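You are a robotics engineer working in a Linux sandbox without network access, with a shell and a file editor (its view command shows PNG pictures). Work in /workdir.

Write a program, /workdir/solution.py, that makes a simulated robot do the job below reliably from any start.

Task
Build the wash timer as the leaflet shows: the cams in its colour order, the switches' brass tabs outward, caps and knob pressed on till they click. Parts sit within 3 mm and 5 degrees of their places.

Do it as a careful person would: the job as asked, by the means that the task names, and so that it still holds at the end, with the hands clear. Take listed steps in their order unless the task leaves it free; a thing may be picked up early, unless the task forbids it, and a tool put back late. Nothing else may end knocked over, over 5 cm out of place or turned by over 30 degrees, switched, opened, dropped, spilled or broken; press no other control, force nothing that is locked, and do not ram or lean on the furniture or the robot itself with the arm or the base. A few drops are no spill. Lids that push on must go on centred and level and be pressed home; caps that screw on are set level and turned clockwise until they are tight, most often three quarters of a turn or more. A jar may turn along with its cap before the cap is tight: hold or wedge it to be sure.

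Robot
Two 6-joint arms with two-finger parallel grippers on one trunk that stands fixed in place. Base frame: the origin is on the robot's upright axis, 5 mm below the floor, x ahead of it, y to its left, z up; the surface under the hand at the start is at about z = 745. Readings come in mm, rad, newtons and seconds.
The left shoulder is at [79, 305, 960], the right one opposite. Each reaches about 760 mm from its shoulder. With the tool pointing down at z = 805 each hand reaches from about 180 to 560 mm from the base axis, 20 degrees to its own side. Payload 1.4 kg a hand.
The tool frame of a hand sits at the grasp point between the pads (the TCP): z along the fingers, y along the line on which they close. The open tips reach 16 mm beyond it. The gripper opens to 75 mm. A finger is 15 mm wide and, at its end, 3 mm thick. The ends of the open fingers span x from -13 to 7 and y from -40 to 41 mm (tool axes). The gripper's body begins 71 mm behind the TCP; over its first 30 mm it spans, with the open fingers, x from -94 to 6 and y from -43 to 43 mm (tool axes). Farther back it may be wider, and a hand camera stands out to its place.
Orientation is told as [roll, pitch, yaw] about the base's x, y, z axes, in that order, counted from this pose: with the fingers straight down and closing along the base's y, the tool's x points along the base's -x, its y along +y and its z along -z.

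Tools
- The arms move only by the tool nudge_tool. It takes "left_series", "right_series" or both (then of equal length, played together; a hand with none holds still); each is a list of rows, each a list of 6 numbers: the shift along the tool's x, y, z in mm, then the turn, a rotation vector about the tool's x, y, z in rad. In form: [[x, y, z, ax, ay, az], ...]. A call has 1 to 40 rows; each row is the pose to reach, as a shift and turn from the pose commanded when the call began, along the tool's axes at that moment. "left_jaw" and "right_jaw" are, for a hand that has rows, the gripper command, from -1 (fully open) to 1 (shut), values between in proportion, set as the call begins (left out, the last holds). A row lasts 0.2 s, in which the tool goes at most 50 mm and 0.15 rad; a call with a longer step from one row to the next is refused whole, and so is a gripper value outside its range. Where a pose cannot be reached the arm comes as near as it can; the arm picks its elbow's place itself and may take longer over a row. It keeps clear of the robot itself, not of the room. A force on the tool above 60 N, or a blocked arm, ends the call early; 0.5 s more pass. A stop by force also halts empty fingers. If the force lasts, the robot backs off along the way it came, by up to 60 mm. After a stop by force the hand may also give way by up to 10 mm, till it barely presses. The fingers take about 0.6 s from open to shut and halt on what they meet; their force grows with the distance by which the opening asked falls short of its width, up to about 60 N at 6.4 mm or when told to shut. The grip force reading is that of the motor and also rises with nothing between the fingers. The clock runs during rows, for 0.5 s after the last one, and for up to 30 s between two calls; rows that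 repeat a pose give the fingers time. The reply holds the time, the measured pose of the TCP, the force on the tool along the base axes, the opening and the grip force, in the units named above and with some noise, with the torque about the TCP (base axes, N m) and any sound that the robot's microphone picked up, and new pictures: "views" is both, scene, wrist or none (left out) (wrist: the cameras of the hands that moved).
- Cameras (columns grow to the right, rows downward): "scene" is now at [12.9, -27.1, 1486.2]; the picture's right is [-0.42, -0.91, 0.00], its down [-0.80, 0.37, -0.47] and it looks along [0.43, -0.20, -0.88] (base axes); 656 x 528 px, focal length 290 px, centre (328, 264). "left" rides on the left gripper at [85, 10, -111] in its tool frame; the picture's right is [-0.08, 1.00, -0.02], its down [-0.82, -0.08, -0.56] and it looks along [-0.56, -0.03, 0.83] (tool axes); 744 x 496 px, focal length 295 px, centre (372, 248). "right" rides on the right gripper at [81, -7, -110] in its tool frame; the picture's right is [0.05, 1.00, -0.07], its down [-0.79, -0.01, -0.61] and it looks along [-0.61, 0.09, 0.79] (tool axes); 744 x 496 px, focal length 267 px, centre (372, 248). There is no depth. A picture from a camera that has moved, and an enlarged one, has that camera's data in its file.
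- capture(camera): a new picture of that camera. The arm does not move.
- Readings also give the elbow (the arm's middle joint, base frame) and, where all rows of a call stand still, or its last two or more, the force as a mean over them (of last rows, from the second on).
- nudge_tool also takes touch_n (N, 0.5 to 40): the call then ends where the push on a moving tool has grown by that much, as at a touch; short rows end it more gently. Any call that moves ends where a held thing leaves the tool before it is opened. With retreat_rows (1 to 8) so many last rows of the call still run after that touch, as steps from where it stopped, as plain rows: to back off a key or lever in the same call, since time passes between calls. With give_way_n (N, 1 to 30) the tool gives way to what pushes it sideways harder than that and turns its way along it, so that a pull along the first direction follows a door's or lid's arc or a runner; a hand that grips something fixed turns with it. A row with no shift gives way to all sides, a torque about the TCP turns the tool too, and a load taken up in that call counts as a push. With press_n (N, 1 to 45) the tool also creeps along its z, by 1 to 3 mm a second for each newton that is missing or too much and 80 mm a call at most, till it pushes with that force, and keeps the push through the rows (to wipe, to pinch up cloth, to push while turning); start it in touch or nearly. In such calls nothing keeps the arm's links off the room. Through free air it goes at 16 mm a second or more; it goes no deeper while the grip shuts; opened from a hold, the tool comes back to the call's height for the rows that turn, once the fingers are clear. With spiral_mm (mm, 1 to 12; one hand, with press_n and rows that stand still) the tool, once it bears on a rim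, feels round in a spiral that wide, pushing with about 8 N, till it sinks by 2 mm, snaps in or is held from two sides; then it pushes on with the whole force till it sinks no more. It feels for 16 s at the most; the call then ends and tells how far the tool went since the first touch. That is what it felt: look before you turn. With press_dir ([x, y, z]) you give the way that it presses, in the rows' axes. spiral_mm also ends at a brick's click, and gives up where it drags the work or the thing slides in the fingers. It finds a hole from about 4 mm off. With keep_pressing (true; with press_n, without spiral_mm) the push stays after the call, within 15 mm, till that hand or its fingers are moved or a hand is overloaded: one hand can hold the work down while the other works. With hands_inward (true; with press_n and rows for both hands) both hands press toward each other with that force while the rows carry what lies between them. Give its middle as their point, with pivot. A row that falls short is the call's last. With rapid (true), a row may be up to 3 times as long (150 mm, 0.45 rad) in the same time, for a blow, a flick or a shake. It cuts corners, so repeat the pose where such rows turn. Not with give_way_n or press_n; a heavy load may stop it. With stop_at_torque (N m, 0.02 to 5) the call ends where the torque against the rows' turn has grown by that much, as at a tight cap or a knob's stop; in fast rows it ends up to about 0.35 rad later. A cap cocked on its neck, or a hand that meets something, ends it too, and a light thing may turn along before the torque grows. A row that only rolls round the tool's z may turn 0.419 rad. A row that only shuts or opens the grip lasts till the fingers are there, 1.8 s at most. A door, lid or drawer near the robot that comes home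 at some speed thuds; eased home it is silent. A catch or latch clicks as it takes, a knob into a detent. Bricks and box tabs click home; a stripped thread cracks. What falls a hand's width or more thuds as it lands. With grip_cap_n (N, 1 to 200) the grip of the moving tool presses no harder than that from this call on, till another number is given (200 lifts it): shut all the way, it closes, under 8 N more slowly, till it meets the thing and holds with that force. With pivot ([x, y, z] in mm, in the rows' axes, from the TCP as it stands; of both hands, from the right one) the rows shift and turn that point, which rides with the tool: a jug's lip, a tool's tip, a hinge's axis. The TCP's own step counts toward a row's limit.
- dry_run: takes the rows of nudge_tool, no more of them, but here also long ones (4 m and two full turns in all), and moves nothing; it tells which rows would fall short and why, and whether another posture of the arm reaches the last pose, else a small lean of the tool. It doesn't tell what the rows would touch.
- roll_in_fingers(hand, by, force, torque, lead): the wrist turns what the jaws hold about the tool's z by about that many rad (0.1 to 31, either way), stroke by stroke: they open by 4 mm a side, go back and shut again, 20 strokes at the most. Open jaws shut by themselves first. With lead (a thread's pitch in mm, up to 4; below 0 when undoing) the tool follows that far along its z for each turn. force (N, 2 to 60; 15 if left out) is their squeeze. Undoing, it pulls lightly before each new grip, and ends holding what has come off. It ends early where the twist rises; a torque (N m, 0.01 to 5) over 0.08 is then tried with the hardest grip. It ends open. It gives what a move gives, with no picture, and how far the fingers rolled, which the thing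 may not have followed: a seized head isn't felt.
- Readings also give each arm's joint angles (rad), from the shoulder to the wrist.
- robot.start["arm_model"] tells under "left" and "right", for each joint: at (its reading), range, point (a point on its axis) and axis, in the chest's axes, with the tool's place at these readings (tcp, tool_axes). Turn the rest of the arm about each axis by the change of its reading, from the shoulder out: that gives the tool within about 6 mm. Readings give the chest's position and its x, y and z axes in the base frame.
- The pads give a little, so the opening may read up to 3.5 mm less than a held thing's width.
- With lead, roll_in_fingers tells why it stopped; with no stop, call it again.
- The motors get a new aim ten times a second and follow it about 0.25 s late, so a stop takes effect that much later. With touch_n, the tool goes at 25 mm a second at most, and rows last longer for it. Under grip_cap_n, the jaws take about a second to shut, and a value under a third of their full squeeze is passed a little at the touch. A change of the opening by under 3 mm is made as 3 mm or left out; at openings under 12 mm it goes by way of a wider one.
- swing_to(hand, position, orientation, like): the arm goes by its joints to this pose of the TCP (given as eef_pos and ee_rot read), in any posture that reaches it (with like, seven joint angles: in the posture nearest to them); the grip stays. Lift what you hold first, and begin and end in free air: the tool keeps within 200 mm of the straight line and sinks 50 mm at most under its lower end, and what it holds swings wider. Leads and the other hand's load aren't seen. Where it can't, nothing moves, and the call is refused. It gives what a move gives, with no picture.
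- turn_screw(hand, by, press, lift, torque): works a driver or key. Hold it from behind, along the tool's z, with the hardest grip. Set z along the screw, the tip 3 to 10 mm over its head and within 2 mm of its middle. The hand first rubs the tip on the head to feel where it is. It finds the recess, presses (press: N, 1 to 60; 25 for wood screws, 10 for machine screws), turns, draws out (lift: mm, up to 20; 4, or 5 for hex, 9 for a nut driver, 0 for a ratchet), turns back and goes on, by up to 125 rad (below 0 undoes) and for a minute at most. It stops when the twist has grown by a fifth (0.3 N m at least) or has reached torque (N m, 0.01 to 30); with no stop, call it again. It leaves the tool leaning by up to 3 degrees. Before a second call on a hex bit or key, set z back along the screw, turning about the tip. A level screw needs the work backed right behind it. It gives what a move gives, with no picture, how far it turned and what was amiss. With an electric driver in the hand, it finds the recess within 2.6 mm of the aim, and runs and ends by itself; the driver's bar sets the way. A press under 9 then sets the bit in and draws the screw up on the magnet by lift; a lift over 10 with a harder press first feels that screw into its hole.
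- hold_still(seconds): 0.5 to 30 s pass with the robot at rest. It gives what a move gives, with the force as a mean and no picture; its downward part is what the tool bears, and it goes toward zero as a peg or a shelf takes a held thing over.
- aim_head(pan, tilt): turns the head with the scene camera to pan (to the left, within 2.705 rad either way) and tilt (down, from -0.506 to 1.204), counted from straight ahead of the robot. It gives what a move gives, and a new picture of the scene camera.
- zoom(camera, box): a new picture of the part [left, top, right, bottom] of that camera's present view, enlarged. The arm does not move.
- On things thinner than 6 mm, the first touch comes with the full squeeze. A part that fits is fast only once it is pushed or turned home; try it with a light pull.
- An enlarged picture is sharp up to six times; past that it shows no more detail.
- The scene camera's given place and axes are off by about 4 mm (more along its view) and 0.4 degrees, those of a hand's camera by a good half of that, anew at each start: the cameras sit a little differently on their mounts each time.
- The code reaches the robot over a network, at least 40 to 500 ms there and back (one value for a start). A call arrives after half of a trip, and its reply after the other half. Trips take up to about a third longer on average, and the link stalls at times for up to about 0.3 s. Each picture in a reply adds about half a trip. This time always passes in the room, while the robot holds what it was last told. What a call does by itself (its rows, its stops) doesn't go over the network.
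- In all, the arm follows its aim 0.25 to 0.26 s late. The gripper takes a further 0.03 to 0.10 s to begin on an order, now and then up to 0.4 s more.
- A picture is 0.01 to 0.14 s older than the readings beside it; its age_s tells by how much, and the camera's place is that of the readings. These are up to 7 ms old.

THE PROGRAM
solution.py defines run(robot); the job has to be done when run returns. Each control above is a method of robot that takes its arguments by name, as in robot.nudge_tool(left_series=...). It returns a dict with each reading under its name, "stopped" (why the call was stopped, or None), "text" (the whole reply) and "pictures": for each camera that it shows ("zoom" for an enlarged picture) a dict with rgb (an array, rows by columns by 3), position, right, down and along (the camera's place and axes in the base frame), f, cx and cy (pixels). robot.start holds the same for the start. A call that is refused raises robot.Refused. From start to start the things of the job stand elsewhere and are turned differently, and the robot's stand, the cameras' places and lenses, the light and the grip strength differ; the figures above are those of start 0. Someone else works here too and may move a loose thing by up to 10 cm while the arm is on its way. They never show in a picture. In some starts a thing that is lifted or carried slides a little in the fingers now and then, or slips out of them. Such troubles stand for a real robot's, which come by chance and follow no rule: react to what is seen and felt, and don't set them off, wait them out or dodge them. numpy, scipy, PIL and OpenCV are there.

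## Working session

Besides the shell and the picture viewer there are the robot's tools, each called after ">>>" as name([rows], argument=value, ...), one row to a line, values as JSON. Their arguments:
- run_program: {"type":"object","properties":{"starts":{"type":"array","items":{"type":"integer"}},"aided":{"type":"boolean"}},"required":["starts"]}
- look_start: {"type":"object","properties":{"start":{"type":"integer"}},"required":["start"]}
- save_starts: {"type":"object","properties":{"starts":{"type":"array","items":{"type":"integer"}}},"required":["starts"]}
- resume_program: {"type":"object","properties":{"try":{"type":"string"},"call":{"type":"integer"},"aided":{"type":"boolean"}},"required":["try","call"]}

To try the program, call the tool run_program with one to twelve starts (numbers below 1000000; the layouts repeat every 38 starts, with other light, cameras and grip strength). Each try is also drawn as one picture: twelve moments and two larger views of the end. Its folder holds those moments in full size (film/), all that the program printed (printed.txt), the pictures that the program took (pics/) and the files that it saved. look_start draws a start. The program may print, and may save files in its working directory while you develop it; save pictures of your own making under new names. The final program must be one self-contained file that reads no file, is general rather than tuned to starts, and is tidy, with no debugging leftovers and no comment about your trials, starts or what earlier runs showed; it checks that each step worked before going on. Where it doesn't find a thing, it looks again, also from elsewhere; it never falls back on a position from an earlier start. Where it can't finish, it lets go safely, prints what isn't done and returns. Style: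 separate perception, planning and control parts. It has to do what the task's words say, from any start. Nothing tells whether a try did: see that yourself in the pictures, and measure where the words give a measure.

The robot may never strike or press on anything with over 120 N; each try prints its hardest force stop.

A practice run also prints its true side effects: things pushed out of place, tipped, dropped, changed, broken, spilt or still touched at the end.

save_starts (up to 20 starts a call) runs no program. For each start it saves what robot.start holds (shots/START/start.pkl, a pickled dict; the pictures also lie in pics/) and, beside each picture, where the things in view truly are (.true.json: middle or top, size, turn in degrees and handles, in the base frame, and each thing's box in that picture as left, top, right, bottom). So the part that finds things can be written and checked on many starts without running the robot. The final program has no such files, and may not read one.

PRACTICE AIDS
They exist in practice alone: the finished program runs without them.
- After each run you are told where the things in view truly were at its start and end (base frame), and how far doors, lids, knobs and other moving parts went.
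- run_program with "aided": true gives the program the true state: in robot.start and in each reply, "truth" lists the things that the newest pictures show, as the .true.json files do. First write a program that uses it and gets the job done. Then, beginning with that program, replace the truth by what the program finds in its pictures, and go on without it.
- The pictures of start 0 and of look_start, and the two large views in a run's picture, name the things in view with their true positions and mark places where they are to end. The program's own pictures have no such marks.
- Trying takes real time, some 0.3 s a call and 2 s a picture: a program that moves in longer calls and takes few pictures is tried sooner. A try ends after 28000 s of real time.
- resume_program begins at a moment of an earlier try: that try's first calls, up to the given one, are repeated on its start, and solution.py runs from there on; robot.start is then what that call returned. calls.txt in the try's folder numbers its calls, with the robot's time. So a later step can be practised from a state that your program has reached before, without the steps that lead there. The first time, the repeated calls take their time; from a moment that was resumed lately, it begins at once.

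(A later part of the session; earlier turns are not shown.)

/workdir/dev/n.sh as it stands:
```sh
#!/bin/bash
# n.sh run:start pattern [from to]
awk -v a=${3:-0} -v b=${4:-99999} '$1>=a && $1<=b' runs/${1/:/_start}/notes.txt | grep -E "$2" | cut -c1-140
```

>>> run_program(starts=[39,78,79,97,77,80,82,83,85,86,87,89])

```text
start 39: the program ran to its end; ended at 1802 s after 1152 calls; force stops 0; side effects: none; picture: runs/028_start39/film.png
truly, at the start (base frame, mm): timer gearbox middle [401.0, -236.0, 808.0], turned -12.0 degrees; ratchet wheel middle [439.0, -83.0, 754.0], turned -43.0 degrees; red cam middle [445.0, -4.0, 754.0], turned 62.0 degrees; switch block middle [189.0, -617.0, 750.0], turned -23.0 degrees; white cam middle [361.0, -70.0, 754.0], turned -151.0 degrees; switch block middle [305.0, -602.0, 754.0], turned -42.0 degrees; blue cam middle [290.0, 9.0, 750.0], turned 15.0 degrees; switch block middle [309.0, -504.0, 754.0], turned -74.0 degrees; yellow cam middle [567.0, -19.0, 754.0], turned -115.0 degrees; switch block middle [362.0, -545.0, 754.0], turned 33.0 degrees; green cam middle [451.0, 175.0, 750.0], turned -74.0 degrees; switch block middle [204.0, -488.0, 750.0], turned 147.0 degrees; orange cam middle [507.0, 17.0, 754.0], turned 131.0 degrees; switch block middle [376.0, -611.0, 754.0], turned -56.0 degrees; pillar middle [439.0, -485.0, 779.0], turned 171.0 degrees; pillar middle [358.0, -478.0, 779.0], turned -83.0 degrees
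truly, at the end (base frame, mm): timer gearbox middle [401.0, -236.0, 808.0], turned -12.0 degrees; ratchet wheel middle [400.0, -236.0, 788.0], turned -13.0 degrees; red cam middle [400.0, -236.0, 796.0], turned -13.0 degrees; white cam middle [400.0, -236.0, 804.0], turned -13.0 degrees; blue cam middle [400.0, -235.0, 812.0], turned -13.0 degrees; yellow cam middle [401.0, -236.0, 820.0], turned -13.0 degrees; green cam middle [400.0, -235.0, 828.0], turned -12.0 degrees; switch block middle [450.0, -246.0, 836.0], turned -12.0 degrees; orange cam middle [400.0, -236.0, 836.0], turned -13.0 degrees; pillar middle [314.0, -217.0, 813.0], turned -117.0 degrees; bridge plate middle [401.0, -236.0, 846.0], turned 168.0 degrees; programme dial middle [400.0, -236.0, 854.0], turned -13.0 degrees; retaining cap middle [315.0, -217.0, 857.0], turned -131.0 degrees; retaining cap middle [486.0, -254.0, 857.0], turned 99.0 degrees; timer knob middle [401.0, -236.0, 867.0], turned 15.0 degrees; switch tray middle [391.0, -573.0, 756.0], turned -101.0 degrees
168 trouble what=the red cam is not where it was
The timer is built.
calls [1152, 670] wall 3284 cpu 282 sim 1797.2

start 78: the program ran to its end; ended at 2643 s after 1688 calls; force stops 0; side effects: none; picture: runs/028_start78/film.png
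truly, at the start (base frame, mm): timer gearbox middle [379.0, -160.0, 799.0], turned -13.0 degrees; ratchet wheel middle [383.0, 107.0, 745.0], turned -29.0 degrees; red cam middle [287.0, 140.0, 741.0], turned -72.0 degrees; switch block middle [288.0, -478.0, 741.0], turned 20.0 degrees; white cam middle [556.0, 152.0, 745.0], turned 166.0 degrees; switch block middle [294.0, -343.0, 741.0], turned 58.0 degrees; blue cam middle [502.0, 330.0, 741.0], turned 36.0 degrees; switch block middle [462.0, -340.0, 745.0], turned -81.0 degrees; yellow cam middle [368.0, 241.0, 745.0], turned -51.0 degrees; switch block middle [396.0, -367.0, 745.0], turned 4.0 degrees; green cam middle [577.0, 251.0, 745.0], turned 153.0 degrees; switch block middle [447.0, -393.0, 745.0], turned 106.0 degrees; orange cam middle [408.0, 332.0, 741.0], turned 101.0 degrees; switch block middle [424.0, -470.0, 745.0], turned -160.0 degrees; pillar middle [502.0, -317.0, 770.0], turned 50.0 degrees; pillar middle [420.0, -303.0, 770.0], turned 80.0 degrees
truly, at the end (base frame, mm): timer gearbox middle [379.0, -160.0, 799.0], turned -13.0 degrees; ratchet wheel middle [379.0, -160.0, 779.0], turned -14.0 degrees; red cam middle [380.0, -160.0, 787.0], turned -13.0 degrees; blue cam middle [379.0, -160.0, 803.0], turned -13.0 degrees; yellow cam middle [380.0, -160.0, 811.0], turned -13.0 degrees; orange cam middle [379.0, -160.0, 827.0], turned -13.0 degrees; pillar middle [294.0, -140.0, 804.0], turned 124.0 degrees; bridge plate middle [379.0, -160.0, 837.0], turned -13.0 degrees; programme dial middle [380.0, -160.0, 845.0], turned -13.0 degrees; retaining cap middle [465.0, -180.0, 848.0], turned -5.0 degrees; retaining cap middle [294.0, -140.0, 848.0], turned 73.0 degrees; timer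 knob middle [379.0, -160.0, 858.0], turned 90.0 degrees
1301 trouble what=the cap is not in sight
1380 trouble what=the cap is out of reach
1579 trouble what=the dial is not where it was
The timer is built.
calls [1688, 1023] wall 4716 cpu 399 sim 2638.1

start 79: the program ran to its end; ended at 1731 s after 1250 calls; force stops 0; side effects: none; picture: runs/028_start79/film.png
truly, at the start (base frame, mm): timer gearbox middle [408.0, -123.0, 796.0], turned 104.0 degrees; ratchet wheel middle [474.0, 49.0, 742.0], turned 96.0 degrees; red cam middle [550.0, 156.0, 742.0], turned -58.0 degrees; switch block middle [386.0, -540.0, 738.0], turned 44.0 degrees; white cam middle [281.0, 143.0, 738.0], turned 59.0 degrees; switch block middle [463.0, -478.0, 742.0], turned -134.0 degrees; blue cam middle [338.0, 297.0, 738.0], turned -51.0 degrees; switch block middle [521.0, -388.0, 742.0], turned 148.0 degrees; yellow cam middle [368.0, 64.0, 742.0], turned 44.0 degrees; switch block middle [367.0, -439.0, 738.0], turned -151.0 degrees; green cam middle [265.0, 275.0, 738.0], turned 114.0 degrees; switch block middle [546.0, -447.0, 742.0], turned 100.0 degrees; orange cam middle [428.0, 136.0, 742.0], turned -153.0 degrees; switch block middle [536.0, -513.0, 742.0], turned -85.0 degrees; pillar middle [551.0, -311.0, 767.0], turned -1.0 degrees; pillar middle [484.0, -311.0, 767.0], turned -40.0 degrees
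truly, at the end (base frame, mm): timer gearbox middle [408.0, -123.0, 796.0], turned 104.0 degrees; ratchet wheel middle [407.0, -123.0, 776.0], turned 105.0 degrees; switch block middle [395.0, -74.0, 784.0], turned 104.0 degrees; white cam middle [407.0, -123.0, 792.0], turned 104.0 degrees; switch block middle [395.0, -74.0, 792.0], turned 105.0 degrees; blue cam middle [408.0, -123.0, 800.0], turned 104.0 degrees; switch block middle [396.0, -74.0, 808.0], turned 104.0 degrees; yellow cam middle [407.0, -123.0, 808.0], turned 104.0 degrees; switch block middle [396.0, -74.0, 800.0], turned 105.0 degrees; green cam middle [407.0, -123.0, 816.0], turned 104.0 degrees; switch block middle [395.0, -74.0, 816.0], turned 104.0 degrees; orange cam middle [408.0, -123.0, 824.0], turned 104.0 degrees; switch block middle [396.0, -74.0, 824.0], turned 104.0 degrees; pillar middle [386.0, -38.0, 801.0], turned 104.0 degrees; pillar middle [429.0, -208.0, 801.0], turned 65.0 degrees; bridge plate middle [408.0, -122.0, 834.0], turned -76.0 degrees
The timer is built.
calls [1250, 713] wall 3592 cpu 296 sim 1729.4

start 97: the program ran to its end; ended at 2373 s after 1542 calls; force stops 0; side effects: none; picture: runs/028_start97/film.png
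truly, at the start (base frame, mm): timer gearbox middle [306.0, -249.0, 803.0], turned -16.0 degrees; ratchet wheel middle [516.0, 46.0, 749.0], turned -127.0 degrees; red cam middle [384.0, -72.0, 749.0], turned 167.0 degrees; switch block middle [233.0, -449.0, 749.0], turned 6.0 degrees; white cam middle [247.0, 66.0, 745.0], turned -162.0 degrees; switch block middle [255.0, -521.0, 749.0], turned -5.0 degrees; blue cam middle [257.0, 145.0, 745.0], turned 58.0 degrees; switch block middle [137.0, -450.0, 745.0], turned -27.0 degrees; yellow cam middle [324.0, -50.0, 749.0], turned 135.0 degrees; switch block middle [302.0, -472.0, 749.0], turned -36.0 degrees; green cam middle [513.0, -29.0, 749.0], turned 119.0 degrees; switch block middle [305.0, -532.0, 749.0], turned 172.0 degrees; orange cam middle [554.0, 175.0, 745.0], turned -117.0 degrees; switch block middle [261.0, -602.0, 749.0], turned -23.0 degrees; pillar middle [344.0, -402.0, 774.0], turned -49.0 degrees; pillar middle [315.0, -400.0, 774.0], turned 83.0 degrees
truly, at the end (base frame, mm): timer gearbox middle [306.0, -249.0, 803.0], turned -16.0 degrees; ratchet wheel middle [306.0, -250.0, 783.0], turned -16.0 degrees; red cam middle [306.0, -250.0, 791.0], turned -16.0 degrees; white cam middle [306.0, -250.0, 799.0], turned -16.0 degrees; blue cam middle [306.0, -250.0, 807.0], turned -16.0 degrees; switch block middle [354.0, -263.0, 831.0], turned -16.0 degrees; yellow cam middle [306.0, -249.0, 815.0], turned -16.0 degrees; green cam middle [306.0, -249.0, 823.0], turned -16.0 degrees; orange cam middle [306.0, -250.0, 831.0], turned -16.0 degrees; pillar middle [222.0, -225.0, 808.0], turned 23.0 degrees; bridge plate middle [305.0, -249.0, 841.0], turned 164.0 degrees; programme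 dial middle [306.0, -249.0, 849.0], turned -16.0 degrees; retaining cap middle [391.0, -274.0, 852.0], turned -128.0 degrees; retaining cap middle [222.0, -225.0, 852.0], turned -92.0 degrees; timer knob middle [306.0, -249.0, 863.0], turned 99.0 degrees; switch tray middle [312.0, -517.0, 751.0], turned -101.0 degrees
234 trouble what=the red cam is not where it was
516 trouble what=the right arm stopped short: row 4 (row 4: the arm would meet the robot's body; short by 7.0 
The timer is built.
calls [1542, 970] wall 4205 cpu 389 sim 2368.2

start 77: the program ran to its end; ended at 2313 s after 1259 calls; force stops 0; side effects: none; picture: runs/028_start77/film.png
truly, at the start (base frame, mm): timer gearbox middle [401.0, -236.0, 808.0], turned -12.0 degrees; ratchet wheel middle [439.0, -83.0, 754.0], turned -43.0 degrees; red cam middle [445.0, -4.0, 754.0], turned 62.0 degrees; switch block middle [189.0, -617.0, 750.0], turned -23.0 degrees; white cam middle [361.0, -70.0, 754.0], turned -151.0 degrees; switch block middle [305.0, -602.0, 754.0], turned -42.0 degrees; blue cam middle [290.0, 9.0, 750.0], turned 15.0 degrees; switch block middle [309.0, -504.0, 754.0], turned -74.0 degrees; yellow cam middle [567.0, -19.0, 754.0], turned -115.0 degrees; switch block middle [362.0, -545.0, 754.0], turned 33.0 degrees; green cam middle [451.0, 175.0, 750.0], turned -74.0 degrees; switch block middle [204.0, -488.0, 750.0], turned 147.0 degrees; orange cam middle [507.0, 17.0, 754.0], turned 131.0 degrees; switch block middle [376.0, -611.0, 754.0], turned -56.0 degrees; pillar middle [439.0, -485.0, 779.0], turned 171.0 degrees; pillar middle [358.0, -478.0, 779.0], turned -83.0 degrees
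truly, at the end (base frame, mm): timer gearbox middle [401.0, -236.0, 808.0], turned -12.0 degrees; ratchet wheel middle [400.0, -235.0, 788.0], turned -12.0 degrees; red cam middle [401.0, -235.0, 796.0], turned -12.0 degrees; white cam middle [400.0, -236.0, 804.0], turned -12.0 degrees; blue cam middle [400.0, -236.0, 812.0], turned -12.0 degrees; yellow cam middle [401.0, -236.0, 820.0], turned -13.0 degrees; green cam middle [401.0, -236.0, 828.0], turned -12.0 degrees; orange cam middle [401.0, -236.0, 836.0], turned -13.0 degrees; pillar middle [315.0, -217.0, 813.0], turned -126.0 degrees; pillar middle [486.0, -255.0, 813.0], turned -92.0 degrees; bridge plate middle [400.0, -235.0, 846.0], turned 168.0 degrees; programme dial middle [401.0, -235.0, 854.0], turned -12.0 degrees; retaining cap middle [486.0, -254.0, 857.0], turned 141.0 degrees; retaining cap middle [315.0, -217.0, 857.0], turned -171.0 degrees; timer knob middle [401.0, -236.0, 867.0], turned 14.0 degrees; switch tray middle [387.0, -570.0, 756.0], turned -102.0 degrees
86 trouble what=the right arm stopped short: stopped in row 6 (right hand): the held thing left the tool; the 
106 trouble what=the ratchet wheel is not where it was
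The timer is built.
calls [1259, 723] wall 4230 cpu 309 sim 2304.5

start 80: the program ran to its end; ended at 2539 s after 1521 calls; force stops 0; side effects: none; picture: runs/028_start80/film.png
truly, at the start (base frame, mm): timer gearbox middle [520.0, -23.0, 800.0], turned -62.0 degrees; ratchet wheel middle [566.0, 187.0, 746.0], turned -176.0 degrees; red cam middle [606.0, 274.0, 746.0], turned 32.0 degrees; switch block middle [383.0, -274.0, 746.0], turned -44.0 degrees; white cam middle [679.0, 181.0, 746.0], turned -31.0 degrees; switch block middle [305.0, -229.0, 742.0], turned 3.0 degrees; blue cam middle [713.0, 302.0, 746.0], turned -149.0 degrees; switch block middle [352.0, -384.0, 746.0], turned -45.0 degrees; yellow cam middle [508.0, 205.0, 746.0], turned 90.0 degrees; switch block middle [466.0, -287.0, 746.0], turned -115.0 degrees; green cam middle [423.0, 271.0, 742.0], turned -94.0 degrees; switch block middle [433.0, -332.0, 746.0], turned -153.0 degrees; orange cam middle [575.0, 369.0, 746.0], turned -54.0 degrees; switch block middle [422.0, -408.0, 746.0], turned -156.0 degrees; pillar middle [532.0, -208.0, 771.0], turned 140.0 degrees; pillar middle [445.0, -204.0, 771.0], turned -159.0 degrees
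truly, at the end (base frame, mm): timer gearbox middle [435.0, 9.0, 800.0], turned -84.0 degrees; ratchet wheel middle [435.0, 9.0, 780.0], turned -84.0 degrees; blue cam middle [435.0, 9.0, 804.0], turned -84.0 degrees; yellow cam middle [435.0, 9.0, 812.0], turned -85.0 degrees; switch block middle [440.0, -40.0, 796.0], turned -84.0 degrees; green cam middle [434.0, 9.0, 820.0], turned -97.0 degrees; orange cam middle [434.0, 9.0, 828.0], turned -98.0 degrees; pillar middle [426.0, 97.0, 805.0], turned 86.0 degrees; pillar middle [444.0, -78.0, 805.0], turned -155.0 degrees; bridge plate middle [435.0, 10.0, 838.0], turned 96.0 degrees; programme dial middle [435.0, 10.0, 846.0], turned -84.0 degrees; timer knob middle [435.0, 9.0, 860.0], turned 169.0 degrees
236 trouble what=the red cam is not where it was
1175 trouble what=the right arm stopped short: stopped in row 5 (right hand): the held thing left the tool; th
The timer is built.
calls [1521, 882] wall 4643 cpu 394 sim 2533.8

start 82: the program did not end by itself; ended at 822 s after 519 calls; force stops 0; side effects: none; picture: runs/028_start82/film.png
truly, at the start (base frame, mm): timer gearbox middle [485.0, -183.0, 810.0], turned -74.0 degrees; ratchet wheel middle [441.0, 156.0, 756.0], turned 30.0 degrees; red cam middle [514.0, 175.0, 756.0], turned -101.0 degrees; switch block middle [339.0, -417.0, 752.0], turned 114.0 degrees; white cam middle [349.0, 148.0, 752.0], turned -162.0 degrees; switch block middle [462.0, -499.0, 756.0], turned -173.0 degrees; blue cam middle [603.0, 280.0, 752.0], turned -56.0 degrees; switch block middle [356.0, -537.0, 752.0], turned -163.0 degrees; yellow cam middle [613.0, 127.0, 756.0], turned -174.0 degrees; switch block middle [524.0, -426.0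, 756.0], turned 131.0 degrees; green cam middle [437.0, 27.0, 756.0], turned -79.0 degrees; switch block middle [528.0, -495.0, 756.0], turned 82.0 degrees; orange cam middle [471.0, 265.0, 752.0], turned 87.0 degrees; switch block middle [474.0, -559.0, 756.0], turned 141.0 degrees; pillar middle [529.0, -360.0, 781.0], turned -142.0 degrees; pillar middle [472.0, -365.0, 781.0], turned -123.0 degrees
truly, at the end (base frame, mm): timer gearbox middle [486.0, -183.0, 810.0], turned -74.0 degrees; ratchet wheel middle [485.0, -182.0, 790.0], turned -75.0 degrees; red cam middle [485.0, -182.0, 798.0], turned -74.0 degrees; switch block middle [499.0, -231.0, 814.0], turned -75.0 degrees; white cam middle [485.0, -182.0, 806.0], turned -74.0 degrees; switch block middle [499.0, -231.0, 822.0], turned -76.0 degrees; blue cam middle [486.0, -182.0, 814.0], turned -74.0 degrees; yellow cam middle [614.0, 126.0, 756.0], turned -174.0 degrees; switch block middle [499.0, -231.0, 798.0], turned -75.0 degrees; green cam middle [438.0, 27.0, 756.0], turned -79.0 degrees; switch block middle [528.0, -495.0, 756.0], turned 83.0 degrees; orange cam middle [471.0, 265.0, 752.0], turned 87.0 degrees; switch block middle [474.0, -559.0, 756.0], turned 141.0 degrees; pillar middle [529.0, -360.0, 781.0], turned -142.0 degrees; pillar middle [472.0, -365.0, 781.0], turned -123.0 degrees; bridge plate middle [643.0, -439.0, 756.0], turned 98.0 degrees

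start 83: the program ran to its end; ended at 2992 s after 1404 calls; force stops 0; side effects: none; picture: runs/028_start83/film.png
truly, at the start (base frame, mm): timer gearbox middle [491.0, -61.0, 811.0], turned -141.0 degrees; ratchet wheel middle [555.0, 190.0, 757.0], turned 167.0 degrees; red cam middle [457.0, 180.0, 757.0], turned -48.0 degrees; switch block middle [443.0, -373.0, 757.0], turned 45.0 degrees; white cam middle [313.0, 200.0, 753.0], turned -90.0 degrees; switch block middle [469.0, -428.0, 757.0], turned 37.0 degrees; blue cam middle [299.0, 271.0, 753.0], turned -73.0 degrees; switch block middle [535.0, -386.0, 757.0], turned -175.0 degrees; yellow cam middle [384.0, 113.0, 757.0], turned 86.0 degrees; switch block middle [501.0, -340.0, 757.0], turned 110.0 degrees; green cam middle [475.0, 122.0, 757.0], turned 127.0 degrees; switch block middle [384.0, -441.0, 753.0], turned 149.0 degrees; orange cam middle [578.0, 260.0, 757.0], turned -97.0 degrees; switch block middle [549.0, -460.0, 757.0], turned 13.0 degrees; pillar middle [550.0, -252.0, 782.0], turned 84.0 degrees; pillar middle [487.0, -277.0, 782.0], turned 144.0 degrees
truly, at the end (base frame, mm): timer gearbox middle [425.0, -119.0, 811.0], turned -117.0 degrees; ratchet wheel middle [425.0, -119.0, 791.0], turned -117.0 degrees; red cam middle [425.0, -119.0, 799.0], turned -117.0 degrees; switch block middle [402.0, -163.0, 831.0], turned -117.0 degrees; white cam middle [425.0, -119.0, 807.0], turned -117.0 degrees; switch block middle [402.0, -163.0, 823.0], turned -117.0 degrees; blue cam middle [426.0, -118.0, 815.0], turned -117.0 degrees; switch block middle [403.0, -163.0, 815.0], turned -117.0 degrees; yellow cam middle [425.0, -119.0, 823.0], turned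 -117.0 degrees; switch block middle [402.0, -163.0, 799.0], turned -117.0 degrees; green cam middle [425.0, -119.0, 831.0], turned -117.0 degrees; switch block middle [402.0, -163.0, 807.0], turned -117.0 degrees; switch block middle [402.0, -163.0, 839.0], turned -118.0 degrees; pillar middle [385.0, -197.0, 816.0], turned -96.0 degrees; pillar middle [466.0, -40.0, 816.0], turned -179.0 degrees; bridge plate middle [426.0, -118.0, 849.0], turned -117.0 degrees
582 trouble what=the yellow cam is not where it was
The timer is built.
calls [1404, 811] wall 4783 cpu 363 sim 2980.1

start 85: the program ran to its end; ended at 2327 s after 1326 calls; force stops 0; side effects: none; picture: runs/028_start85/film.png
truly, at the start (base frame, mm): timer gearbox middle [426.0, -125.0, 807.0], turned 165.0 degrees; ratchet wheel middle [470.0, 215.0, 753.0], turned 16.0 degrees; red cam middle [495.0, 323.0, 749.0], turned -12.0 degrees; switch block middle [361.0, -376.0, 749.0], turned 63.0 degrees; white cam middle [312.0, 293.0, 749.0], turned 74.0 degrees; switch block middle [452.0, -384.0, 753.0], turned -174.0 degrees; blue cam middle [525.0, 153.0, 753.0], turned -160.0 degrees; switch block middle [365.0, -446.0, 749.0], turned 105.0 degrees; yellow cam middle [446.0, 146.0, 753.0], turned -26.0 degrees; switch block middle [542.0, -378.0, 753.0], turned -158.0 degrees; green cam middle [302.0, 132.0, 749.0], turned -33.0 degrees; switch block middle [543.0, -436.0, 753.0], turned 179.0 degrees; orange cam middle [394.0, 38.0, 753.0], turned -54.0 degrees; switch block middle [548.0, -497.0, 753.0], turned -133.0 degrees; pillar middle [548.0, -293.0, 778.0], turned -11.0 degrees; pillar middle [517.0, -311.0, 778.0], turned 26.0 degrees
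truly, at the end (base frame, mm): timer gearbox middle [426.0, -125.0, 807.0], turned 165.0 degrees; ratchet wheel middle [426.0, -124.0, 787.0], turned 165.0 degrees; red cam middle [426.0, -125.0, 795.0], turned 165.0 degrees; switch block middle [377.0, -112.0, 827.0], turned 166.0 degrees; white cam middle [426.0, -125.0, 803.0], turned 165.0 degrees; switch block middle [378.0, -111.0, 795.0], turned 166.0 degrees; switch block middle [378.0, -112.0, 819.0], turned 166.0 degrees; yellow cam middle [426.0, -125.0, 819.0], turned 165.0 degrees; switch block middle [378.0, -111.0, 811.0], turned 166.0 degrees; green cam middle [426.0, -125.0, 827.0], turned 166.0 degrees; switch block middle [378.0, -112.0, 803.0], turned 165.0 degrees; orange cam middle [427.0, -125.0, 835.0], turned 166.0 degrees; switch block middle [378.0, -112.0, 835.0], turned 165.0 degrees; pillar middle [511.0, -147.0, 812.0], turned 4.0 degrees; pillar middle [341.0, -102.0, 812.0], turned -114.0 degrees; bridge plate middle [425.0, -125.0, 845.0], turned 165.0 degrees
The timer is built.
calls [1326, 756] wall 4137 cpu 314 sim 2319.8

start 86: the program ran to its end; ended at 2526 s after 1468 calls; force stops 0; side effects: none; picture: runs/028_start86/film.png
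truly, at the start (base frame, mm): timer gearbox middle [454.0, -30.0, 798.0], turned 44.0 degrees; ratchet wheel middle [440.0, 326.0, 744.0], turned 139.0 degrees; red cam middle [574.0, 260.0, 744.0], turned 51.0 degrees; switch block middle [441.0, -315.0, 740.0], turned 98.0 degrees; white cam middle [439.0, 392.0, 740.0], turned 48.0 degrees; switch block middle [539.0, -304.0, 744.0], turned -168.0 degrees; blue cam middle [505.0, 237.0, 744.0], turned -171.0 degrees; switch block middle [574.0, -429.0, 744.0], turned -30.0 degrees; yellow cam middle [500.0, 163.0, 744.0], turned -4.0 degrees; switch block middle [589.0, -294.0, 744.0], turned -79.0 degrees; green cam middle [270.0, 299.0, 740.0], turned -138.0 degrees; switch block middle [607.0, -354.0, 744.0], turned 120.0 degrees; orange cam middle [320.0, 171.0, 740.0], turned 17.0 degrees; switch block middle [458.0, -379.0, 740.0], turned -169.0 degrees; pillar middle [608.0, -214.0, 769.0], turned 7.0 degrees; pillar middle [565.0, -259.0, 769.0], turned 171.0 degrees
truly, at the end (base frame, mm): timer gearbox middle [454.0, -30.0, 798.0], turned 44.0 degrees; ratchet wheel middle [454.0, -30.0, 778.0], turned 45.0 degrees; red cam middle [454.0, -30.0, 786.0], turned 46.0 degrees; switch block middle [489.0, 5.0, 786.0], turned 43.0 degrees; white cam middle [454.0, -30.0, 794.0], turned 46.0 degrees; switch block middle [490.0, 6.0, 826.0], turned 44.0 degrees; blue cam middle [454.0, -30.0, 802.0], turned 45.0 degrees; switch block middle [490.0, 5.0, 794.0], turned 43.0 degrees; yellow cam middle [454.0, -29.0, 810.0], turned 44.0 degrees; switch block middle [490.0, 5.0, 810.0], turned 44.0 degrees; green cam middle [454.0, -30.0, 818.0], turned 44.0 degrees; switch block middle [490.0, 5.0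, 818.0], turned 44.0 degrees; orange cam middle [454.0, -30.0, 826.0], turned 44.0 degrees; switch block middle [490.0, 5.0, 802.0], turned 44.0 degrees; pillar middle [391.0, -91.0, 803.0], turned 49.0 degrees; pillar middle [517.0, 32.0, 803.0], turned 121.0 degrees
1254 trouble what=something is in the way of the fingers
The timer is built.
calls [1468, 850] wall 4310 cpu 377 sim 2519.6

start 87: the program ran to its end; ended at 2265 s after 1400 calls; force stops 0; side effects: none; picture: runs/028_start87/film.png
truly, at the start (base frame, mm): timer gearbox middle [476.0, 58.0, 793.0], turned 114.0 degrees; ratchet wheel middle [480.0, 396.0, 739.0], turned -106.0 degrees; red cam middle [436.0, 278.0, 739.0], turned 113.0 degrees; switch block middle [471.0, -185.0, 739.0], turned 43.0 degrees; white cam middle [493.0, 535.0, 735.0], turned 149.0 degrees; switch block middle [486.0, -254.0, 739.0], turned -126.0 degrees; blue cam middle [300.0, 484.0, 735.0], turned 3.0 degrees; switch block middle [372.0, -210.0, 735.0], turned -32.0 degrees; yellow cam middle [567.0, 366.0, 739.0], turned 47.0 degrees; switch block middle [528.0, -164.0, 739.0], turned 113.0 degrees; green cam middle [563.0, 442.0, 739.0], turned 31.0 degrees; switch block middle [582.0, -231.0, 739.0], turned 65.0 degrees; orange cam middle [320.0, 325.0, 735.0], turned -85.0 degrees; switch block middle [548.0, -290.0, 739.0], turned 45.0 degrees; pillar middle [587.0, -116.0, 764.0], turned 102.0 degrees; pillar middle [502.0, -119.0, 764.0], turned -151.0 degrees
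truly, at the end (base frame, mm): timer gearbox middle [476.0, 58.0, 793.0], turned 114.0 degrees; ratchet wheel middle [476.0, 58.0, 773.0], turned 115.0 degrees; red cam middle [476.0, 58.0, 781.0], turned 115.0 degrees; switch block middle [455.0, 103.0, 805.0], turned 114.0 degrees; white cam middle [476.0, 57.0, 789.0], turned 113.0 degrees; switch block middle [455.0, 103.0, 781.0], turned 114.0 degrees; blue cam middle [475.0, 58.0, 797.0], turned 115.0 degrees; yellow cam middle [476.0, 58.0, 805.0], turned 114.0 degrees; switch block middle [455.0, 103.0, 797.0], turned 114.0 degrees; green cam middle [475.0, 58.0, 813.0], turned 115.0 degrees; switch block middle [455.0, 103.0, 813.0], turned 114.0 degrees; orange cam middle [476.0, 58.0, 821.0], turned 115.0 degrees; switch block middle [455.0, 103.0, 821.0], turned 114.0 degrees; pillar middle [512.0, -22.0, 798.0], turned 110.0 degrees; pillar middle [440.0, 138.0, 798.0], turned -70.0 degrees; bridge plate middle [476.0, 57.0, 831.0], turned 114.0 degrees
133 trouble what=the switch is not where it was
The timer is built.
calls [1400, 801] wall 4395 cpu 371 sim 2260.2

start 89: the program ran to its end; ended at 2076 s after 1361 calls; force stops 0; side effects: none; picture: runs/028_start89/film.png
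truly, at the start (base frame, mm): timer gearbox middle [377.0, -135.0, 795.0], turned 175.0 degrees; ratchet wheel middle [414.0, 159.0, 741.0], turned 52.0 degrees; red cam middle [554.0, 112.0, 741.0], turned 35.0 degrees; switch block middle [508.0, -535.0, 741.0], turned 177.0 degrees; white cam middle [365.0, 52.0, 741.0], turned 114.0 degrees; switch block middle [400.0, -385.0, 741.0], turned -19.0 degrees; blue cam middle [313.0, 86.0, 737.0], turned -91.0 degrees; switch block middle [302.0, -449.0, 737.0], turned -78.0 degrees; yellow cam middle [449.0, 58.0, 741.0], turned -23.0 degrees; switch block middle [458.0, -376.0, 741.0], turned 93.0 degrees; green cam middle [487.0, 302.0, 737.0], turned 61.0 degrees; switch block middle [374.0, -521.0, 741.0], turned -17.0 degrees; orange cam middle [566.0, 218.0, 741.0], turned -136.0 degrees; switch block middle [293.0, -529.0, 737.0], turned -33.0 degrees; pillar middle [514.0, -371.0, 766.0], turned 78.0 degrees; pillar middle [477.0, -314.0, 766.0], turned 3.0 degrees
truly, at the end (base frame, mm): timer gearbox middle [377.0, -135.0, 795.0], turned 175.0 degrees; ratchet wheel middle [377.0, -135.0, 775.0], turned 175.0 degrees; red cam middle [377.0, -135.0, 783.0], turned 175.0 degrees; switch block middle [327.0, -131.0, 823.0], turned 175.0 degrees; white cam middle [378.0, -135.0, 791.0], turned 175.0 degrees; switch block middle [327.0, -130.0, 791.0], turned 176.0 degrees; blue cam middle [377.0, -136.0, 799.0], turned 175.0 degrees; yellow cam middle [377.0, -135.0, 807.0], turned 174.0 degrees; switch block middle [328.0, -131.0, 783.0], turned 175.0 degrees; green cam middle [378.0, -135.0, 815.0], turned 174.0 degrees; pillar middle [290.0, -127.0, 800.0], turned 151.0 degrees; pillar middle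 [465.0, -143.0, 800.0], turned -30.0 degrees; bridge plate middle [376.0, -136.0, 833.0], turned -5.0 degrees; programme dial middle [377.0, -136.0, 841.0], turned 175.0 degrees; retaining cap middle [290.0, -127.0, 844.0], turned -127.0 degrees; retaining cap middle [465.0, -144.0, 844.0], turned 105.0 degrees
157 trouble what=the switch is not where it was
The timer is built.
calls [1361, 794] wall 3759 cpu 362 sim 2072.2
```

```bash
cd /workdir && ls runs/028_start82; tail -5 runs/028_start82/printed.txt; tail -4 runs/028_start82/calls.txt | cut -c1-200; tail -8 runs/028_start82/notes.txt; echo; dev/n.sh 028:80 'move|seated kind|trouble|lowered' 700 1521
```

```text
calls.txt
film
film.png
pics
printed.txt
solution.py
516 821.4 s zoom
517 821.6 s zoom
518 821.8 s zoom
519 822.0 s zoom

709 lowered at=[-0.20 -0.91 0.24 -0.18 -0.09 0.17]
713 seated kind=yellow cam score=0.98 at=[0.39 0.41 -0.01 0.12 -0.17 -0.31]
728 move kind=switch side=right cost=0.00 drag=[0.00 -13.0 8.00]
753 move kind=switch side=right cost=0.04 tilt=10.00 stop=False
780 lowered at=[-0.52 -1.64 0.34 -0.14 -0.48 0.02]
784 seated kind=switch score=0.96 at=[-0.28 -0.35 -0.17 0.03 0.22 -0.93]
799 move kind=green cam side=left cost=0.03 tilt=10.00 stop=False
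820 lowered at=[-0.57 -0.88 -1.55 -0.06 0.18 0.08]
824 seated kind=green cam score=0.98 at=[0.04 0.45 0.07 -0.44 0.11 -0.29]
839 move kind=switch side=right cost=0.40 drag=[0.00 13.0 8.00]
865 move kind=switch side=right cost=2.07 tilt=10.00 stop=True
898 move kind=switch side=right cost=0.04 tilt=10.00 stop=False
922 lowered at=[0.67 0.12 1.29 0.05 -0.13 -0.39]
926 seated kind=switch score=0.97 at=[-0.42 0.46 -0.43 -0.14 0.20 -0.01]
941 move kind=orange cam side=left cost=0.46 tilt=10.00 stop=False
970 lowered at=[-0.04 0.59 0.08 -0.28 0.25 0.16]
974 seated kind=orange cam score=0.98 at=[0.11 0.17 0.03 -0.55 0.14 0.03]
989 move kind=pillar side=right cost=0.18 tilt=10.00 stop=False
1021 lowered at=[-0.41 0.72 0.19 0.16 0.00 0.01]
1025 seated kind=pillar score=0.99 at=[-0.12 0.41 0.17 0.15 0.03 -0.81]
1040 move kind=pillar side=right cost=2.08 tilt=0.00 stop=True
1071 move kind=pillar side=left cost=0.02 tilt=10.00 stop=False
1094 lowered at=[-0.75 0.10 0.57 0.00 -0.05 0.07]
1098 seated kind=pillar score=0.97 at=[-0.20 0.38 0.88 -0.01 0.01 0.21]
1113 move kind=bridge side=right cost=4.06 tilt=-12.00 stop=True
1149 move kind=bridge side=right cost=1.17 tilt=18.00 stop=False
1173 lowered at=[-0.04 0.03 -0.34 -0.53 -0.04 0.09]
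1175 trouble what=the right arm stopped short: stopped in row 5 (right hand): the held thing left the tool; the commanded pose is now the me
1260 seated kind=bridge score=0.97 at=[-0.67 0.09 -0.75 0.19 0.30 0.16]
1274 move kind=cap side=right cost=0.02 tilt=10.00 stop=False
1305 lowered at=[-1.64 -0.34 0.50 -0.83 -0.43 0.29]
1309 seated kind=cap score=0.97 at=[0.21 0.09 0.66 -0.09 0.15 0.27]
1324 move kind=cap side=right cost=2.06 tilt=10.00 stop=True
1356 move kind=cap side=left cost=0.02 tilt=10.00 stop=False
1385 lowered at=[-1.59 0.22 2.82 -1.13 1.31 -0.19]
1389 seated kind=cap score=0.96 at=[-1.16 0.05 2.75 -0.19 0.12 -0.16]
1404 move kind=dial side=left cost=2.88 tilt=32.00 stop=True
1435 move kind=dial side=left cost=0.04 tilt=10.00 stop=False
1458 lowered at=[0.63 -1.45 -0.56 -0.25 0.40 -0.25]
1462 seated kind=dial score=0.97 at=[0.01 -0.20 -0.58 -0.05 0.35 0.03]
1477 move kind=knob side=right cost=0.64 tilt=0.00 stop=False
1501 lowered at=[-1.17 -0.42 0.27 -1.46 -0.92 -0.09]
1507 seated kind=knob score=0.86 at=[0.60 -0.29 1.17 0.10 0.39 0.16]tail: cannot open 'runs/028_start82/notes.txt' for reading: No such file or directory
```

```bash
cd /workdir && tail -16 runs/028_start82/calls.txt | cut -c1-200; ls -la --time-style=full-iso runs/028_start82 runs/028_start82/pics | (head -12; tail -5); cat dev/hook.py | head -70
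```

```text
504 810.1 s zoom
505 812.2 s nudge_tool
506 819.5 s nudge_tool
507 819.6 s capture
508 819.8 s zoom
509 820.0 s zoom
510 820.2 s zoom
511 820.4 s zoom
512 820.6 s zoom
513 820.8 s zoom
514 821.0 s zoom
515 821.2 s zoom
516 821.4 s zoom
517 821.6 s zoom
518 821.8 s zoom
519 822.0 s zoom
runs/028_start82:
total 1644
drwxr-xr-x   4 agent agent    4096 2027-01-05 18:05:48.609342213 +0000 .
drwxr-xr-x 134 agent agent    4096 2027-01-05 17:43:09.509292539 +0000 ..
-rw-r--r--   1 agent agent    9969 1970-01-01 00:00:00.000000000 +0000 calls.txt
drwxr-xr-x   2 agent agent    4096 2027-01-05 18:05:47.881342187 +0000 film
-rw-r--r--   1 agent agent 1502154 1970-01-01 00:00:00.000000000 +0000 film.png
drwxr-xr-x   2 agent agent   20480 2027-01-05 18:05:23.401341292 +0000 pics
-rw-r--r--   1 agent agent       0 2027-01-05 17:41:06.877288057 +0000 printed.txt
-rw-r--r--   1 agent agent  127726 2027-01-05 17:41:06.309520435 +0000 solution.py

runs/028_start82/pics:
-rw-r--r-- 1 agent agent 466758 1970-01-01 00:00:00.000000000 +0000 559_zoom.png
-rw-r--r-- 1 agent agent    192 1970-01-01 00:00:00.000000000 +0000 560_zoom.json
-rw-r--r-- 1 agent agent 475377 1970-01-01 00:00:00.000000000 +0000 560_zoom.png
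-rw-r--r-- 1 agent agent    195 1970-01-01 00:00:00.000000000 +0000 561_zoom.json
-rw-r--r-- 1 agent agent 483854 1970-01-01 00:00:00.000000000 +0000 561_zoom.png


# ---- dev only
import pickle as _pickle, time as _time, traceback as _tb
np.set_printoptions(precision=2, suppress=True, linewidth=200)
_LOG=[];_N=[0,0];_T0=_time.time();_TXT=[];_LAST={}
def _fmt(v):
    if isinstance(v,np.ndarray): return '['+' '.join('%.1f'%x if abs(x)>=10 else '%.2f'%x for x in v.ravel())+']'
    return '%.2f'%v if isinstance(v,(float,np.floating)) else str(v)
def NOTE(tag,say=False,**k):
    _LOG.append(dict(tag=tag,n=_N[0],**{('count' if a=='n' else a):b for a,b in k.items()}))
    if say:
        _TXT.append('%d %s '%(_N[0],tag)+' '.join(f'{a}={_fmt(b)}' for a,b in k.items()))
        if tag in('trouble',): print(_TXT[-1][:110])
def SHOW(tag,view,shape,match,**k):
    NOTE('show',what=tag,pic=_N[1],cam=view.pose,f=view.focal,c=view.centre,blockers=[np.float32(b) for b in view.blockers],pose=match.pose,score=match.score,**k)
    _TXT.append('%d   (%s pic %d score %.2f)'%(_N[0],tag,_N[1],match.score))
class _Proxy:
    def __init__(s,r): s._r=r;s.start=r.start;s.Refused=r.Refused
    def __getattr__(s,name):
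        def f(**k):
            _N[0]+=1;r=getattr(s._r,name)(**k);_N[1]+=len(r.get('pictures') or {})
            e={a:b for a,b in r.items() if a not in('pictures','text')};e['pictures']={c:{a:b for a,b in p.items() if a!='rgb'} for c,p in (r.get('pictures') or {}).items()}
            if 'time' in r: _LAST.update(r)
            _LOG.append(dict(tag='call',n=_N[0],name=name,args={a:b for a,b in k.items() if 'series' not in a},reply=e,wall=_time.time()-_T0))
            odd=[l for l in r.get('text','').split('\n') if not l.startswith(('time','left','right','chest','head','taken')) or 'hand' in l.split(':')[0]]
            if odd and name not in('zoom','capture'): _TXT.append('%d TEXT %s'%(_N[0],' | '.join(odd)[:300]))
            return r
        return f
_run=run
def run(robot):
    try: _run(_Proxy(robot))
    except BaseException: print(_tb.format_exc()[-700:])
    finally:
        print('calls',_N,'wall %.0f cpu %.0f sim %s'%(_time.time()-_T0,_time.process_time(),_LAST.get('time')))
        _pickle.dump(_LOG,open('log.pkl','wb'));open('notes.txt','w').write('\n'.join(_TXT)+'\n')
def lean_of(pose): return np.arccos(np.clip(pose[2,2],-1,1))
```

```bash
cd /workdir && dev/n.sh 028:80 '.' 1113 1262 | grep -v "search"
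```

```text
1113 survey g=0.92 n=5 of=5 trays=[482.7 -309.1 -12.6 633.7 261.3 -23.6] low=[(0.95, 'knob')]
1113 move kind=bridge side=right cost=4.06 tilt=-12.00 stop=True
1115   (lying pic 645 score 0.87)
1115 seen d=[-11.0 4.73 3.58 -0.52 0.09 0.59]
1119   (lying pic 647 score 0.89)
1119 seen2 d=[4.83 -2.65 -2.12 -0.15 0.06 -0.63] miss=[4.00 -3.91 -1.55 -0.41 0.31 -0.67]
1121 down miss=[-1.21 -0.13 -1.56 -0.15 0.21 0.26]
1126   (held pic 649 score 0.83)
1126 taken w=33.60 d=[0.04 1.55 -2.12 0.14 0.30 -0.25]
1129   (held pic 650 score 0.81)
1130   (free pic 651 score 0.00)
1132 down miss=[-2.80 3.11 -2.20 1.02 0.20 0.11]
1149 survey g=0.92 n=5 of=5 trays=[482.9 -307.7 -12.6 608.9 272.1 -23.6] low=[(0.94, 'knob')]
1149 move kind=bridge side=right cost=1.17 tilt=18.00 stop=False
1151   (lying pic 665 score 0.90)
1151 seen d=[-1.18 0.97 -1.61 0.37 -0.14 0.01]
1153   (lying pic 666 score 0.91)
1153 seen2 d=[1.04 1.34 0.47 0.11 -0.05 0.02] miss=[-0.34 0.45 -1.23 0.13 0.34 0.17]
1155 down miss=[-1.21 0.39 -1.85 -0.21 0.34 -0.05]
1158   (held pic 667 score 0.87)
1158 taken w=33.60 d=[1.24 0.34 1.64 0.06 0.48 0.09]
1161   (held pic 668 score 0.89)
1162   (gearbox pic 669 score 0.86)
1162 gearbox d=[-2.58 0.20 1.19 0.00 0.01 0.05]
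1164   (gearbox pic 670 score 0.82)
1164 aim miss=[1.82 0.92 -8.68 0.08 -0.16 -0.55] left=[3.04 1.89 0.31 -0.54] trim=[-0.86 0.16 0.55]
1166   (gearbox pic 671 score 0.87)
1166 aim miss=[0.22 -2.30 -7.85 -0.13 0.34 0.31] left=[1.27 -1.47 -0.13 0.31] trim=[0.04 0.53 -0.44]
1168   (gearbox pic 672 score 0.92)
1168 aim miss=[-0.98 -0.60 -7.91 0.28 0.66 0.25] left=[0.11 0.26 0.03 0.25] trim=[-0.02 -0.08 -0.25]
1169 tap depth=5 at=[0.79 0.19 -3.11]
1170 tap depth=9 at=[0.05 -1.22 -10.7]
1171   (held pic 673 score 0.90)
1172   (gearbox pic 674 score 0.95)
1172 tapped kind=bridge at=[1.73 -0.81 -9.21 -1.15 -1.45 -0.17] az=[0.95 -0.01]
1173 lowered at=[-0.04 0.03 -0.34 -0.53 -0.04 0.09]
1175 TEXT stopped in row 5 (right hand): the held thing left the tool; the commanded pose is now the measured one
1175 trouble what=the right arm stopped short: stopped in row 5 (right hand): the held thing left the tool; the commanded pose is now the me
1191 survey g=0.76 n=4 of=5 trays=[487.9 -309.9 -12.6 633.7 261.3 -23.6] low=[(0.94, 'knob')]
1208 survey g=0.75 n=5 of=5 trays=[487.9 -309.9 -12.6 633.7 261.3 -23.6] low=[(0.57, 'bridge')]
1222 survey g=0.75 n=5 of=5 trays=[487.9 -309.9 -12.6 633.7 261.3 -23.6] low=[(0.65, 'bridge')]
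1259   (gearbox pic 733 score 0.76)
1260   (seated pic 734 score 0.97)
1260 seated kind=bridge score=0.97 at=[-0.67 0.09 -0.75 0.19 0.30 0.16]
```

```bash
cd /workdir && free -m; cat /sys/fs/cgroup/memory.max /sys/fs/cgroup/memory.events /sys/fs/cgroup/memory.peak 2>&1 | head -12; dmesg 2>/dev/null | tail -5; df -h /workdir /tmp | cat; du -sh runs; sed -n '1,/^class Plan/p' src/30_vision.py
```

```text
               total        used        free      shared  buff/cache   available
Mem:            3984         419        3407          13         442        3565
Swap:              0           0           0
cat: /sys/fs/cgroup/memory.max: No such file or directory
cat: /sys/fs/cgroup/memory.events: No such file or directory
cat: /sys/fs/cgroup/memory.peak: No such file or directory
Filesystem      Size  Used Avail Use% Mounted on
/dev/vda        252G   22G   61G  27% /
/dev/vda        252G   22G   61G  27% /
20G	runs


# ==================================================================================================
# PERCEPTION: fitting shapes to the edges in a picture
# ==================================================================================================

def camera_pose(picture):
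    left, _, right = np.linalg.svd(np.stack([picture[k] for k in ("right", "down", "along")], 1))
    return make_pose(left @ right, picture["position"])


def edge_field(image):
    """Per pixel the doubled direction of the gradient, of length 1 at a clear edge."""
    gx, gy = cv2.Sobel(image, -1, 1, 0, scale=1 / 8), cv2.Sobel(image, -1, 0, 1, scale=1 / 8)
    xx, yy, xy = (cv2.transform(a * b, np.ones((1, 3))) for a, b in ((gx, gx), (gy, gy), (gx, gy)))
    grain = 12 + 4 * min(float(np.median((xx + yy)[::5, ::5])), 15)
    return np.dstack([xx - yy, 2 * xy]) / (xx + yy + grain)[..., None]


def doubled(directions):
    """What edge_field holds on edges that run in these directions."""
    x, y = directions[..., 0], directions[..., 1]
    return np.stack([y * y - x * x, -2 * x * y], -1)


class Camera:
    def __init__(self, pose, focal, centre, size):
        self.pose, self.focal = pose, float(focal)
        self.centre, self.size = np.asarray(centre, float), np.asarray(size)

    @property
    def eye(self):
        return self.pose[:3, 3]

    def depth(self, points):
        return (points - self.eye) @ self.pose[:3, 2]

    def project(self, points):
        local = (np.asarray(points, float) - self.eye) @ self.pose[:3, :3]
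        return self.centre - 0.5 + self.focal * local[..., :2] / np.maximum(local[..., 2:], 1)

    def inside(self, pixels, border=3):
        return ((pixels >= border) & (pixels <= self.size - 1 - border)).all(-1)

    def box_round(self, points, most=6.0):
        """The part of the picture to enlarge so that it shows these points."""
        pixels = np.clip(self.project(points), 0, self.size)
        low, high = pixels.min(0), pixels.max(0)
        half = self.size / 2 * np.clip(((high - low) / self.size).max(), 1 / most, 1)
        middle = np.clip((low + high) / 2, half, self.size - half)
        return np.r_[middle - half, middle + half]


class View(Camera):
    """A picture with its camera, and the convex solids that hide things in it."""

    def __init__(self, picture, pose=None, blockers=()):
        rgb = np.asarray(picture["rgb"])
        super().__init__(camera_pose(picture) if pose is None else pose, picture["f"],
                         (picture["cx"], picture["cy"]), rgb.shape[1::-1])
        self.image = cv2.GaussianBlur(rgb.astype(np.float32), (0, 0), 0.7)
        self.blockers = list(blockers)
        self._fields = {}

    def field(self, blur):
        if blur not in self._fields:
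            self._fields[blur] = (cv2.GaussianBlur(self.field(0), (0, 0), blur) if blur
                                  else edge_field(self.image))
        return self._fields[blur]

    def sample(self, pixels, image=None):
        grid = pixels.reshape(-1, pixels.shape[-2], 2).astype(np.float32)
        values = cv2.remap(self.image if image is None else image, grid, None, cv2.INTER_LINEAR,
                           borderMode=cv2.BORDER_REPLICATE)
        return values.reshape(*pixels.shape[:-1], -1)

    def sees(self, points):
        seen = self.inside(self.project(points)) & (self.depth(points) > 75)
        for planes in self.blockers:
            seen &= ~hidden_by(planes, points, self.eye)
        return seen

    def colour(self, points):
        return np.median(self.sample(self.project(points)), 0)

    def edges(self, shape, pose):
        """The edges of a shape that show in this view, in the shape's own frame."""
        points, directions, weights = visible_edges(shape, apply(invert(pose), self.eye))
        seen = self.sees(apply(pose, points))
        return points[seen], directions[seen], weights[seen]

    def trace(self, pose, points, directions):
        """Where edges lie in the picture and which way they run there."""
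        pixels = self.project(apply(pose, points))
        return pixels, unit(self.project(apply(pose, points + 0.1 * directions)) - pixels)

    def support(self, pixels, tangents, blur=1.0):
        """How well the picture agrees with edges at these pixels, from -1 to 1."""
        return (self.sample(pixels, self.field(blur)) * doubled(tangents)).sum(-1)

    def edges_near(self, pixels, tangents, normals, reach):
        """Offset and quality of the three best edges within reach of each pixel."""
        step, gap = (0.5, 2) if reach < 8 else (1.0, 1)
        offsets = np.arange(-reach - 1, reach + 1.01, step)
        across = pixels[:, None] + normals[:, None] * offsets[:, None]
        profile = sum(self.sample(across + tangents[:, None] * k) for k in (-1, 0, 1)) / 3
        slope = length(profile[:, gap:] - profile[:, :-gap])
        offsets = ((offsets[gap:] + offsets[:-gap]) / 2)[1:-1]
        before, here, after = slope[:, :-2], slope[:, 1:-1], slope[:, 2:]
        peaks = np.where((here >= before) & (here > after), here, 0)
        curvature = np.minimum(before - 2 * here + after, -1e-6)
        offsets = offsets + step / 2 * (before - after) / curvature
        best = np.argsort(-peaks, axis=1)[:, :3]
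        offsets, peaks = (np.take_along_axis(values, best, 1) for values in (offsets, peaks))
        offsets = offsets.clip(-reach - 1, reach + 1)
        agreement = self.support(pixels[:, None] + normals[:, None] * offsets[..., None],
                                 tangents[:, None])
        quality = peaks / (peaks + 10) * np.sqrt(peaks / (peaks[:, :1] + 1e-6))
        return offsets, quality * np.clip(agreement * 4 - 0.3, 0, 1)


@dataclass
class Match:
    """A pose that was fitted, and the share of the shape's edges that were found there."""

    pose: np.ndarray
    score: float


def fit(view, shape, guess, freedom, reaches=(8, 5, 3, 2, 2), axes=np.eye(3), expected=None):
    """Draws a shape onto the edges near it.

    freedom tells how far it may shift along and turn about the given axes, from the pose in which
    it is expected, or else from the guess.
    """
    expected = guess if expected is None else expected
    frame = np.kron(np.eye(2), axes)
    prior = frame @ np.diag(1 / np.square(freedom)) @ frame.T
    pose = guess
    for reach in reaches:
        points, directions, weights = view.edges(shape, pose)
        if len(points) < 10:
            return Match(guess, 0.0)
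        pixels, tangents = view.trace(pose, points, directions)
        normals = tangents[:, ::-1] * [1, -1]
        offsets, quality = view.edges_near(pixels, tangents, normals, reach)
        for scale in reach / np.array([2, 3, 4]):
            placed = apply(pose, points)
            misses = offsets - ((view.project(placed) - pixels) * normals).sum(1)[:, None]
            trust = quality / (1 + (misses / scale) ** 2) ** 2
            best = np.arange(len(points)), trust.argmax(1)
            misses, trust = misses[best], trust[best] * weights / (2 * scale) ** 2
            local = (placed - view.eye) @ view.pose[:3, :3]
            pull = np.c_[normals, -(normals * local[:, :2]).sum(1) / local[:, 2]]
            pull = pull * view.focal / local[:, 2:] @ view.pose[:3, :3].T
            jacobian = np.c_[pull, np.cross(placed - pose[:3, 3], pull)]
            stiffness = jacobian.T @ (jacobian * trust[:, None]) + prior
            step = np.linalg.solve(
                stiffness, jacobian.T @ (trust * misses) - prior @ difference(pose, expected))
            pose = make_pose(from_rotvec(step[3:]) @ pose[:3, :3], pose[:3, 3] + step[:3])
    tolerance = max(1.0, 0.3 * view.focal / view.depth(pose[:3, 3]))
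    found = (np.abs(misses) < tolerance) & (trust > 0)
    return Match(pose, found @ weights / weights.sum())


def slide(view, shape, guess, reach, turns=(0.0,), keep=1, blur=2.0):
    """The likeliest poses of a shape within reach (mm) of a guess, across the line of sight."""
    scale = view.depth(guess[:3, 3]) / view.focal
    count = min(int(reach / scale / blur), 40)
    steps = np.arange(-count, count + 1) * blur
    shifts = np.stack(np.meshgrid(steps, steps), -1).reshape(-1, 2)
    results = []
    for turn in turns:
        pose = guess @ level_pose(0, 0, 0, turn)
        points, directions, _ = view.edges(shape, pose)
        if len(points) >= 10:
            every = 1 + len(points) // 300
            pixels, tangents = view.trace(pose, points[::every], directions[::every])
            scores = view.support(pixels + shifts[:, None], tangents, blur).mean(1)
            shift = view.pose[:3, :2] @ shifts[scores.argmax()] * scale
            results.append(Match(shifted(pose, shift), scores.max()))
    return [match.pose for match in ranked(results)[:keep]] or [guess]


def ranked(matches):
    return sorted(matches, key=lambda match: -match.score)


class Plan:
```

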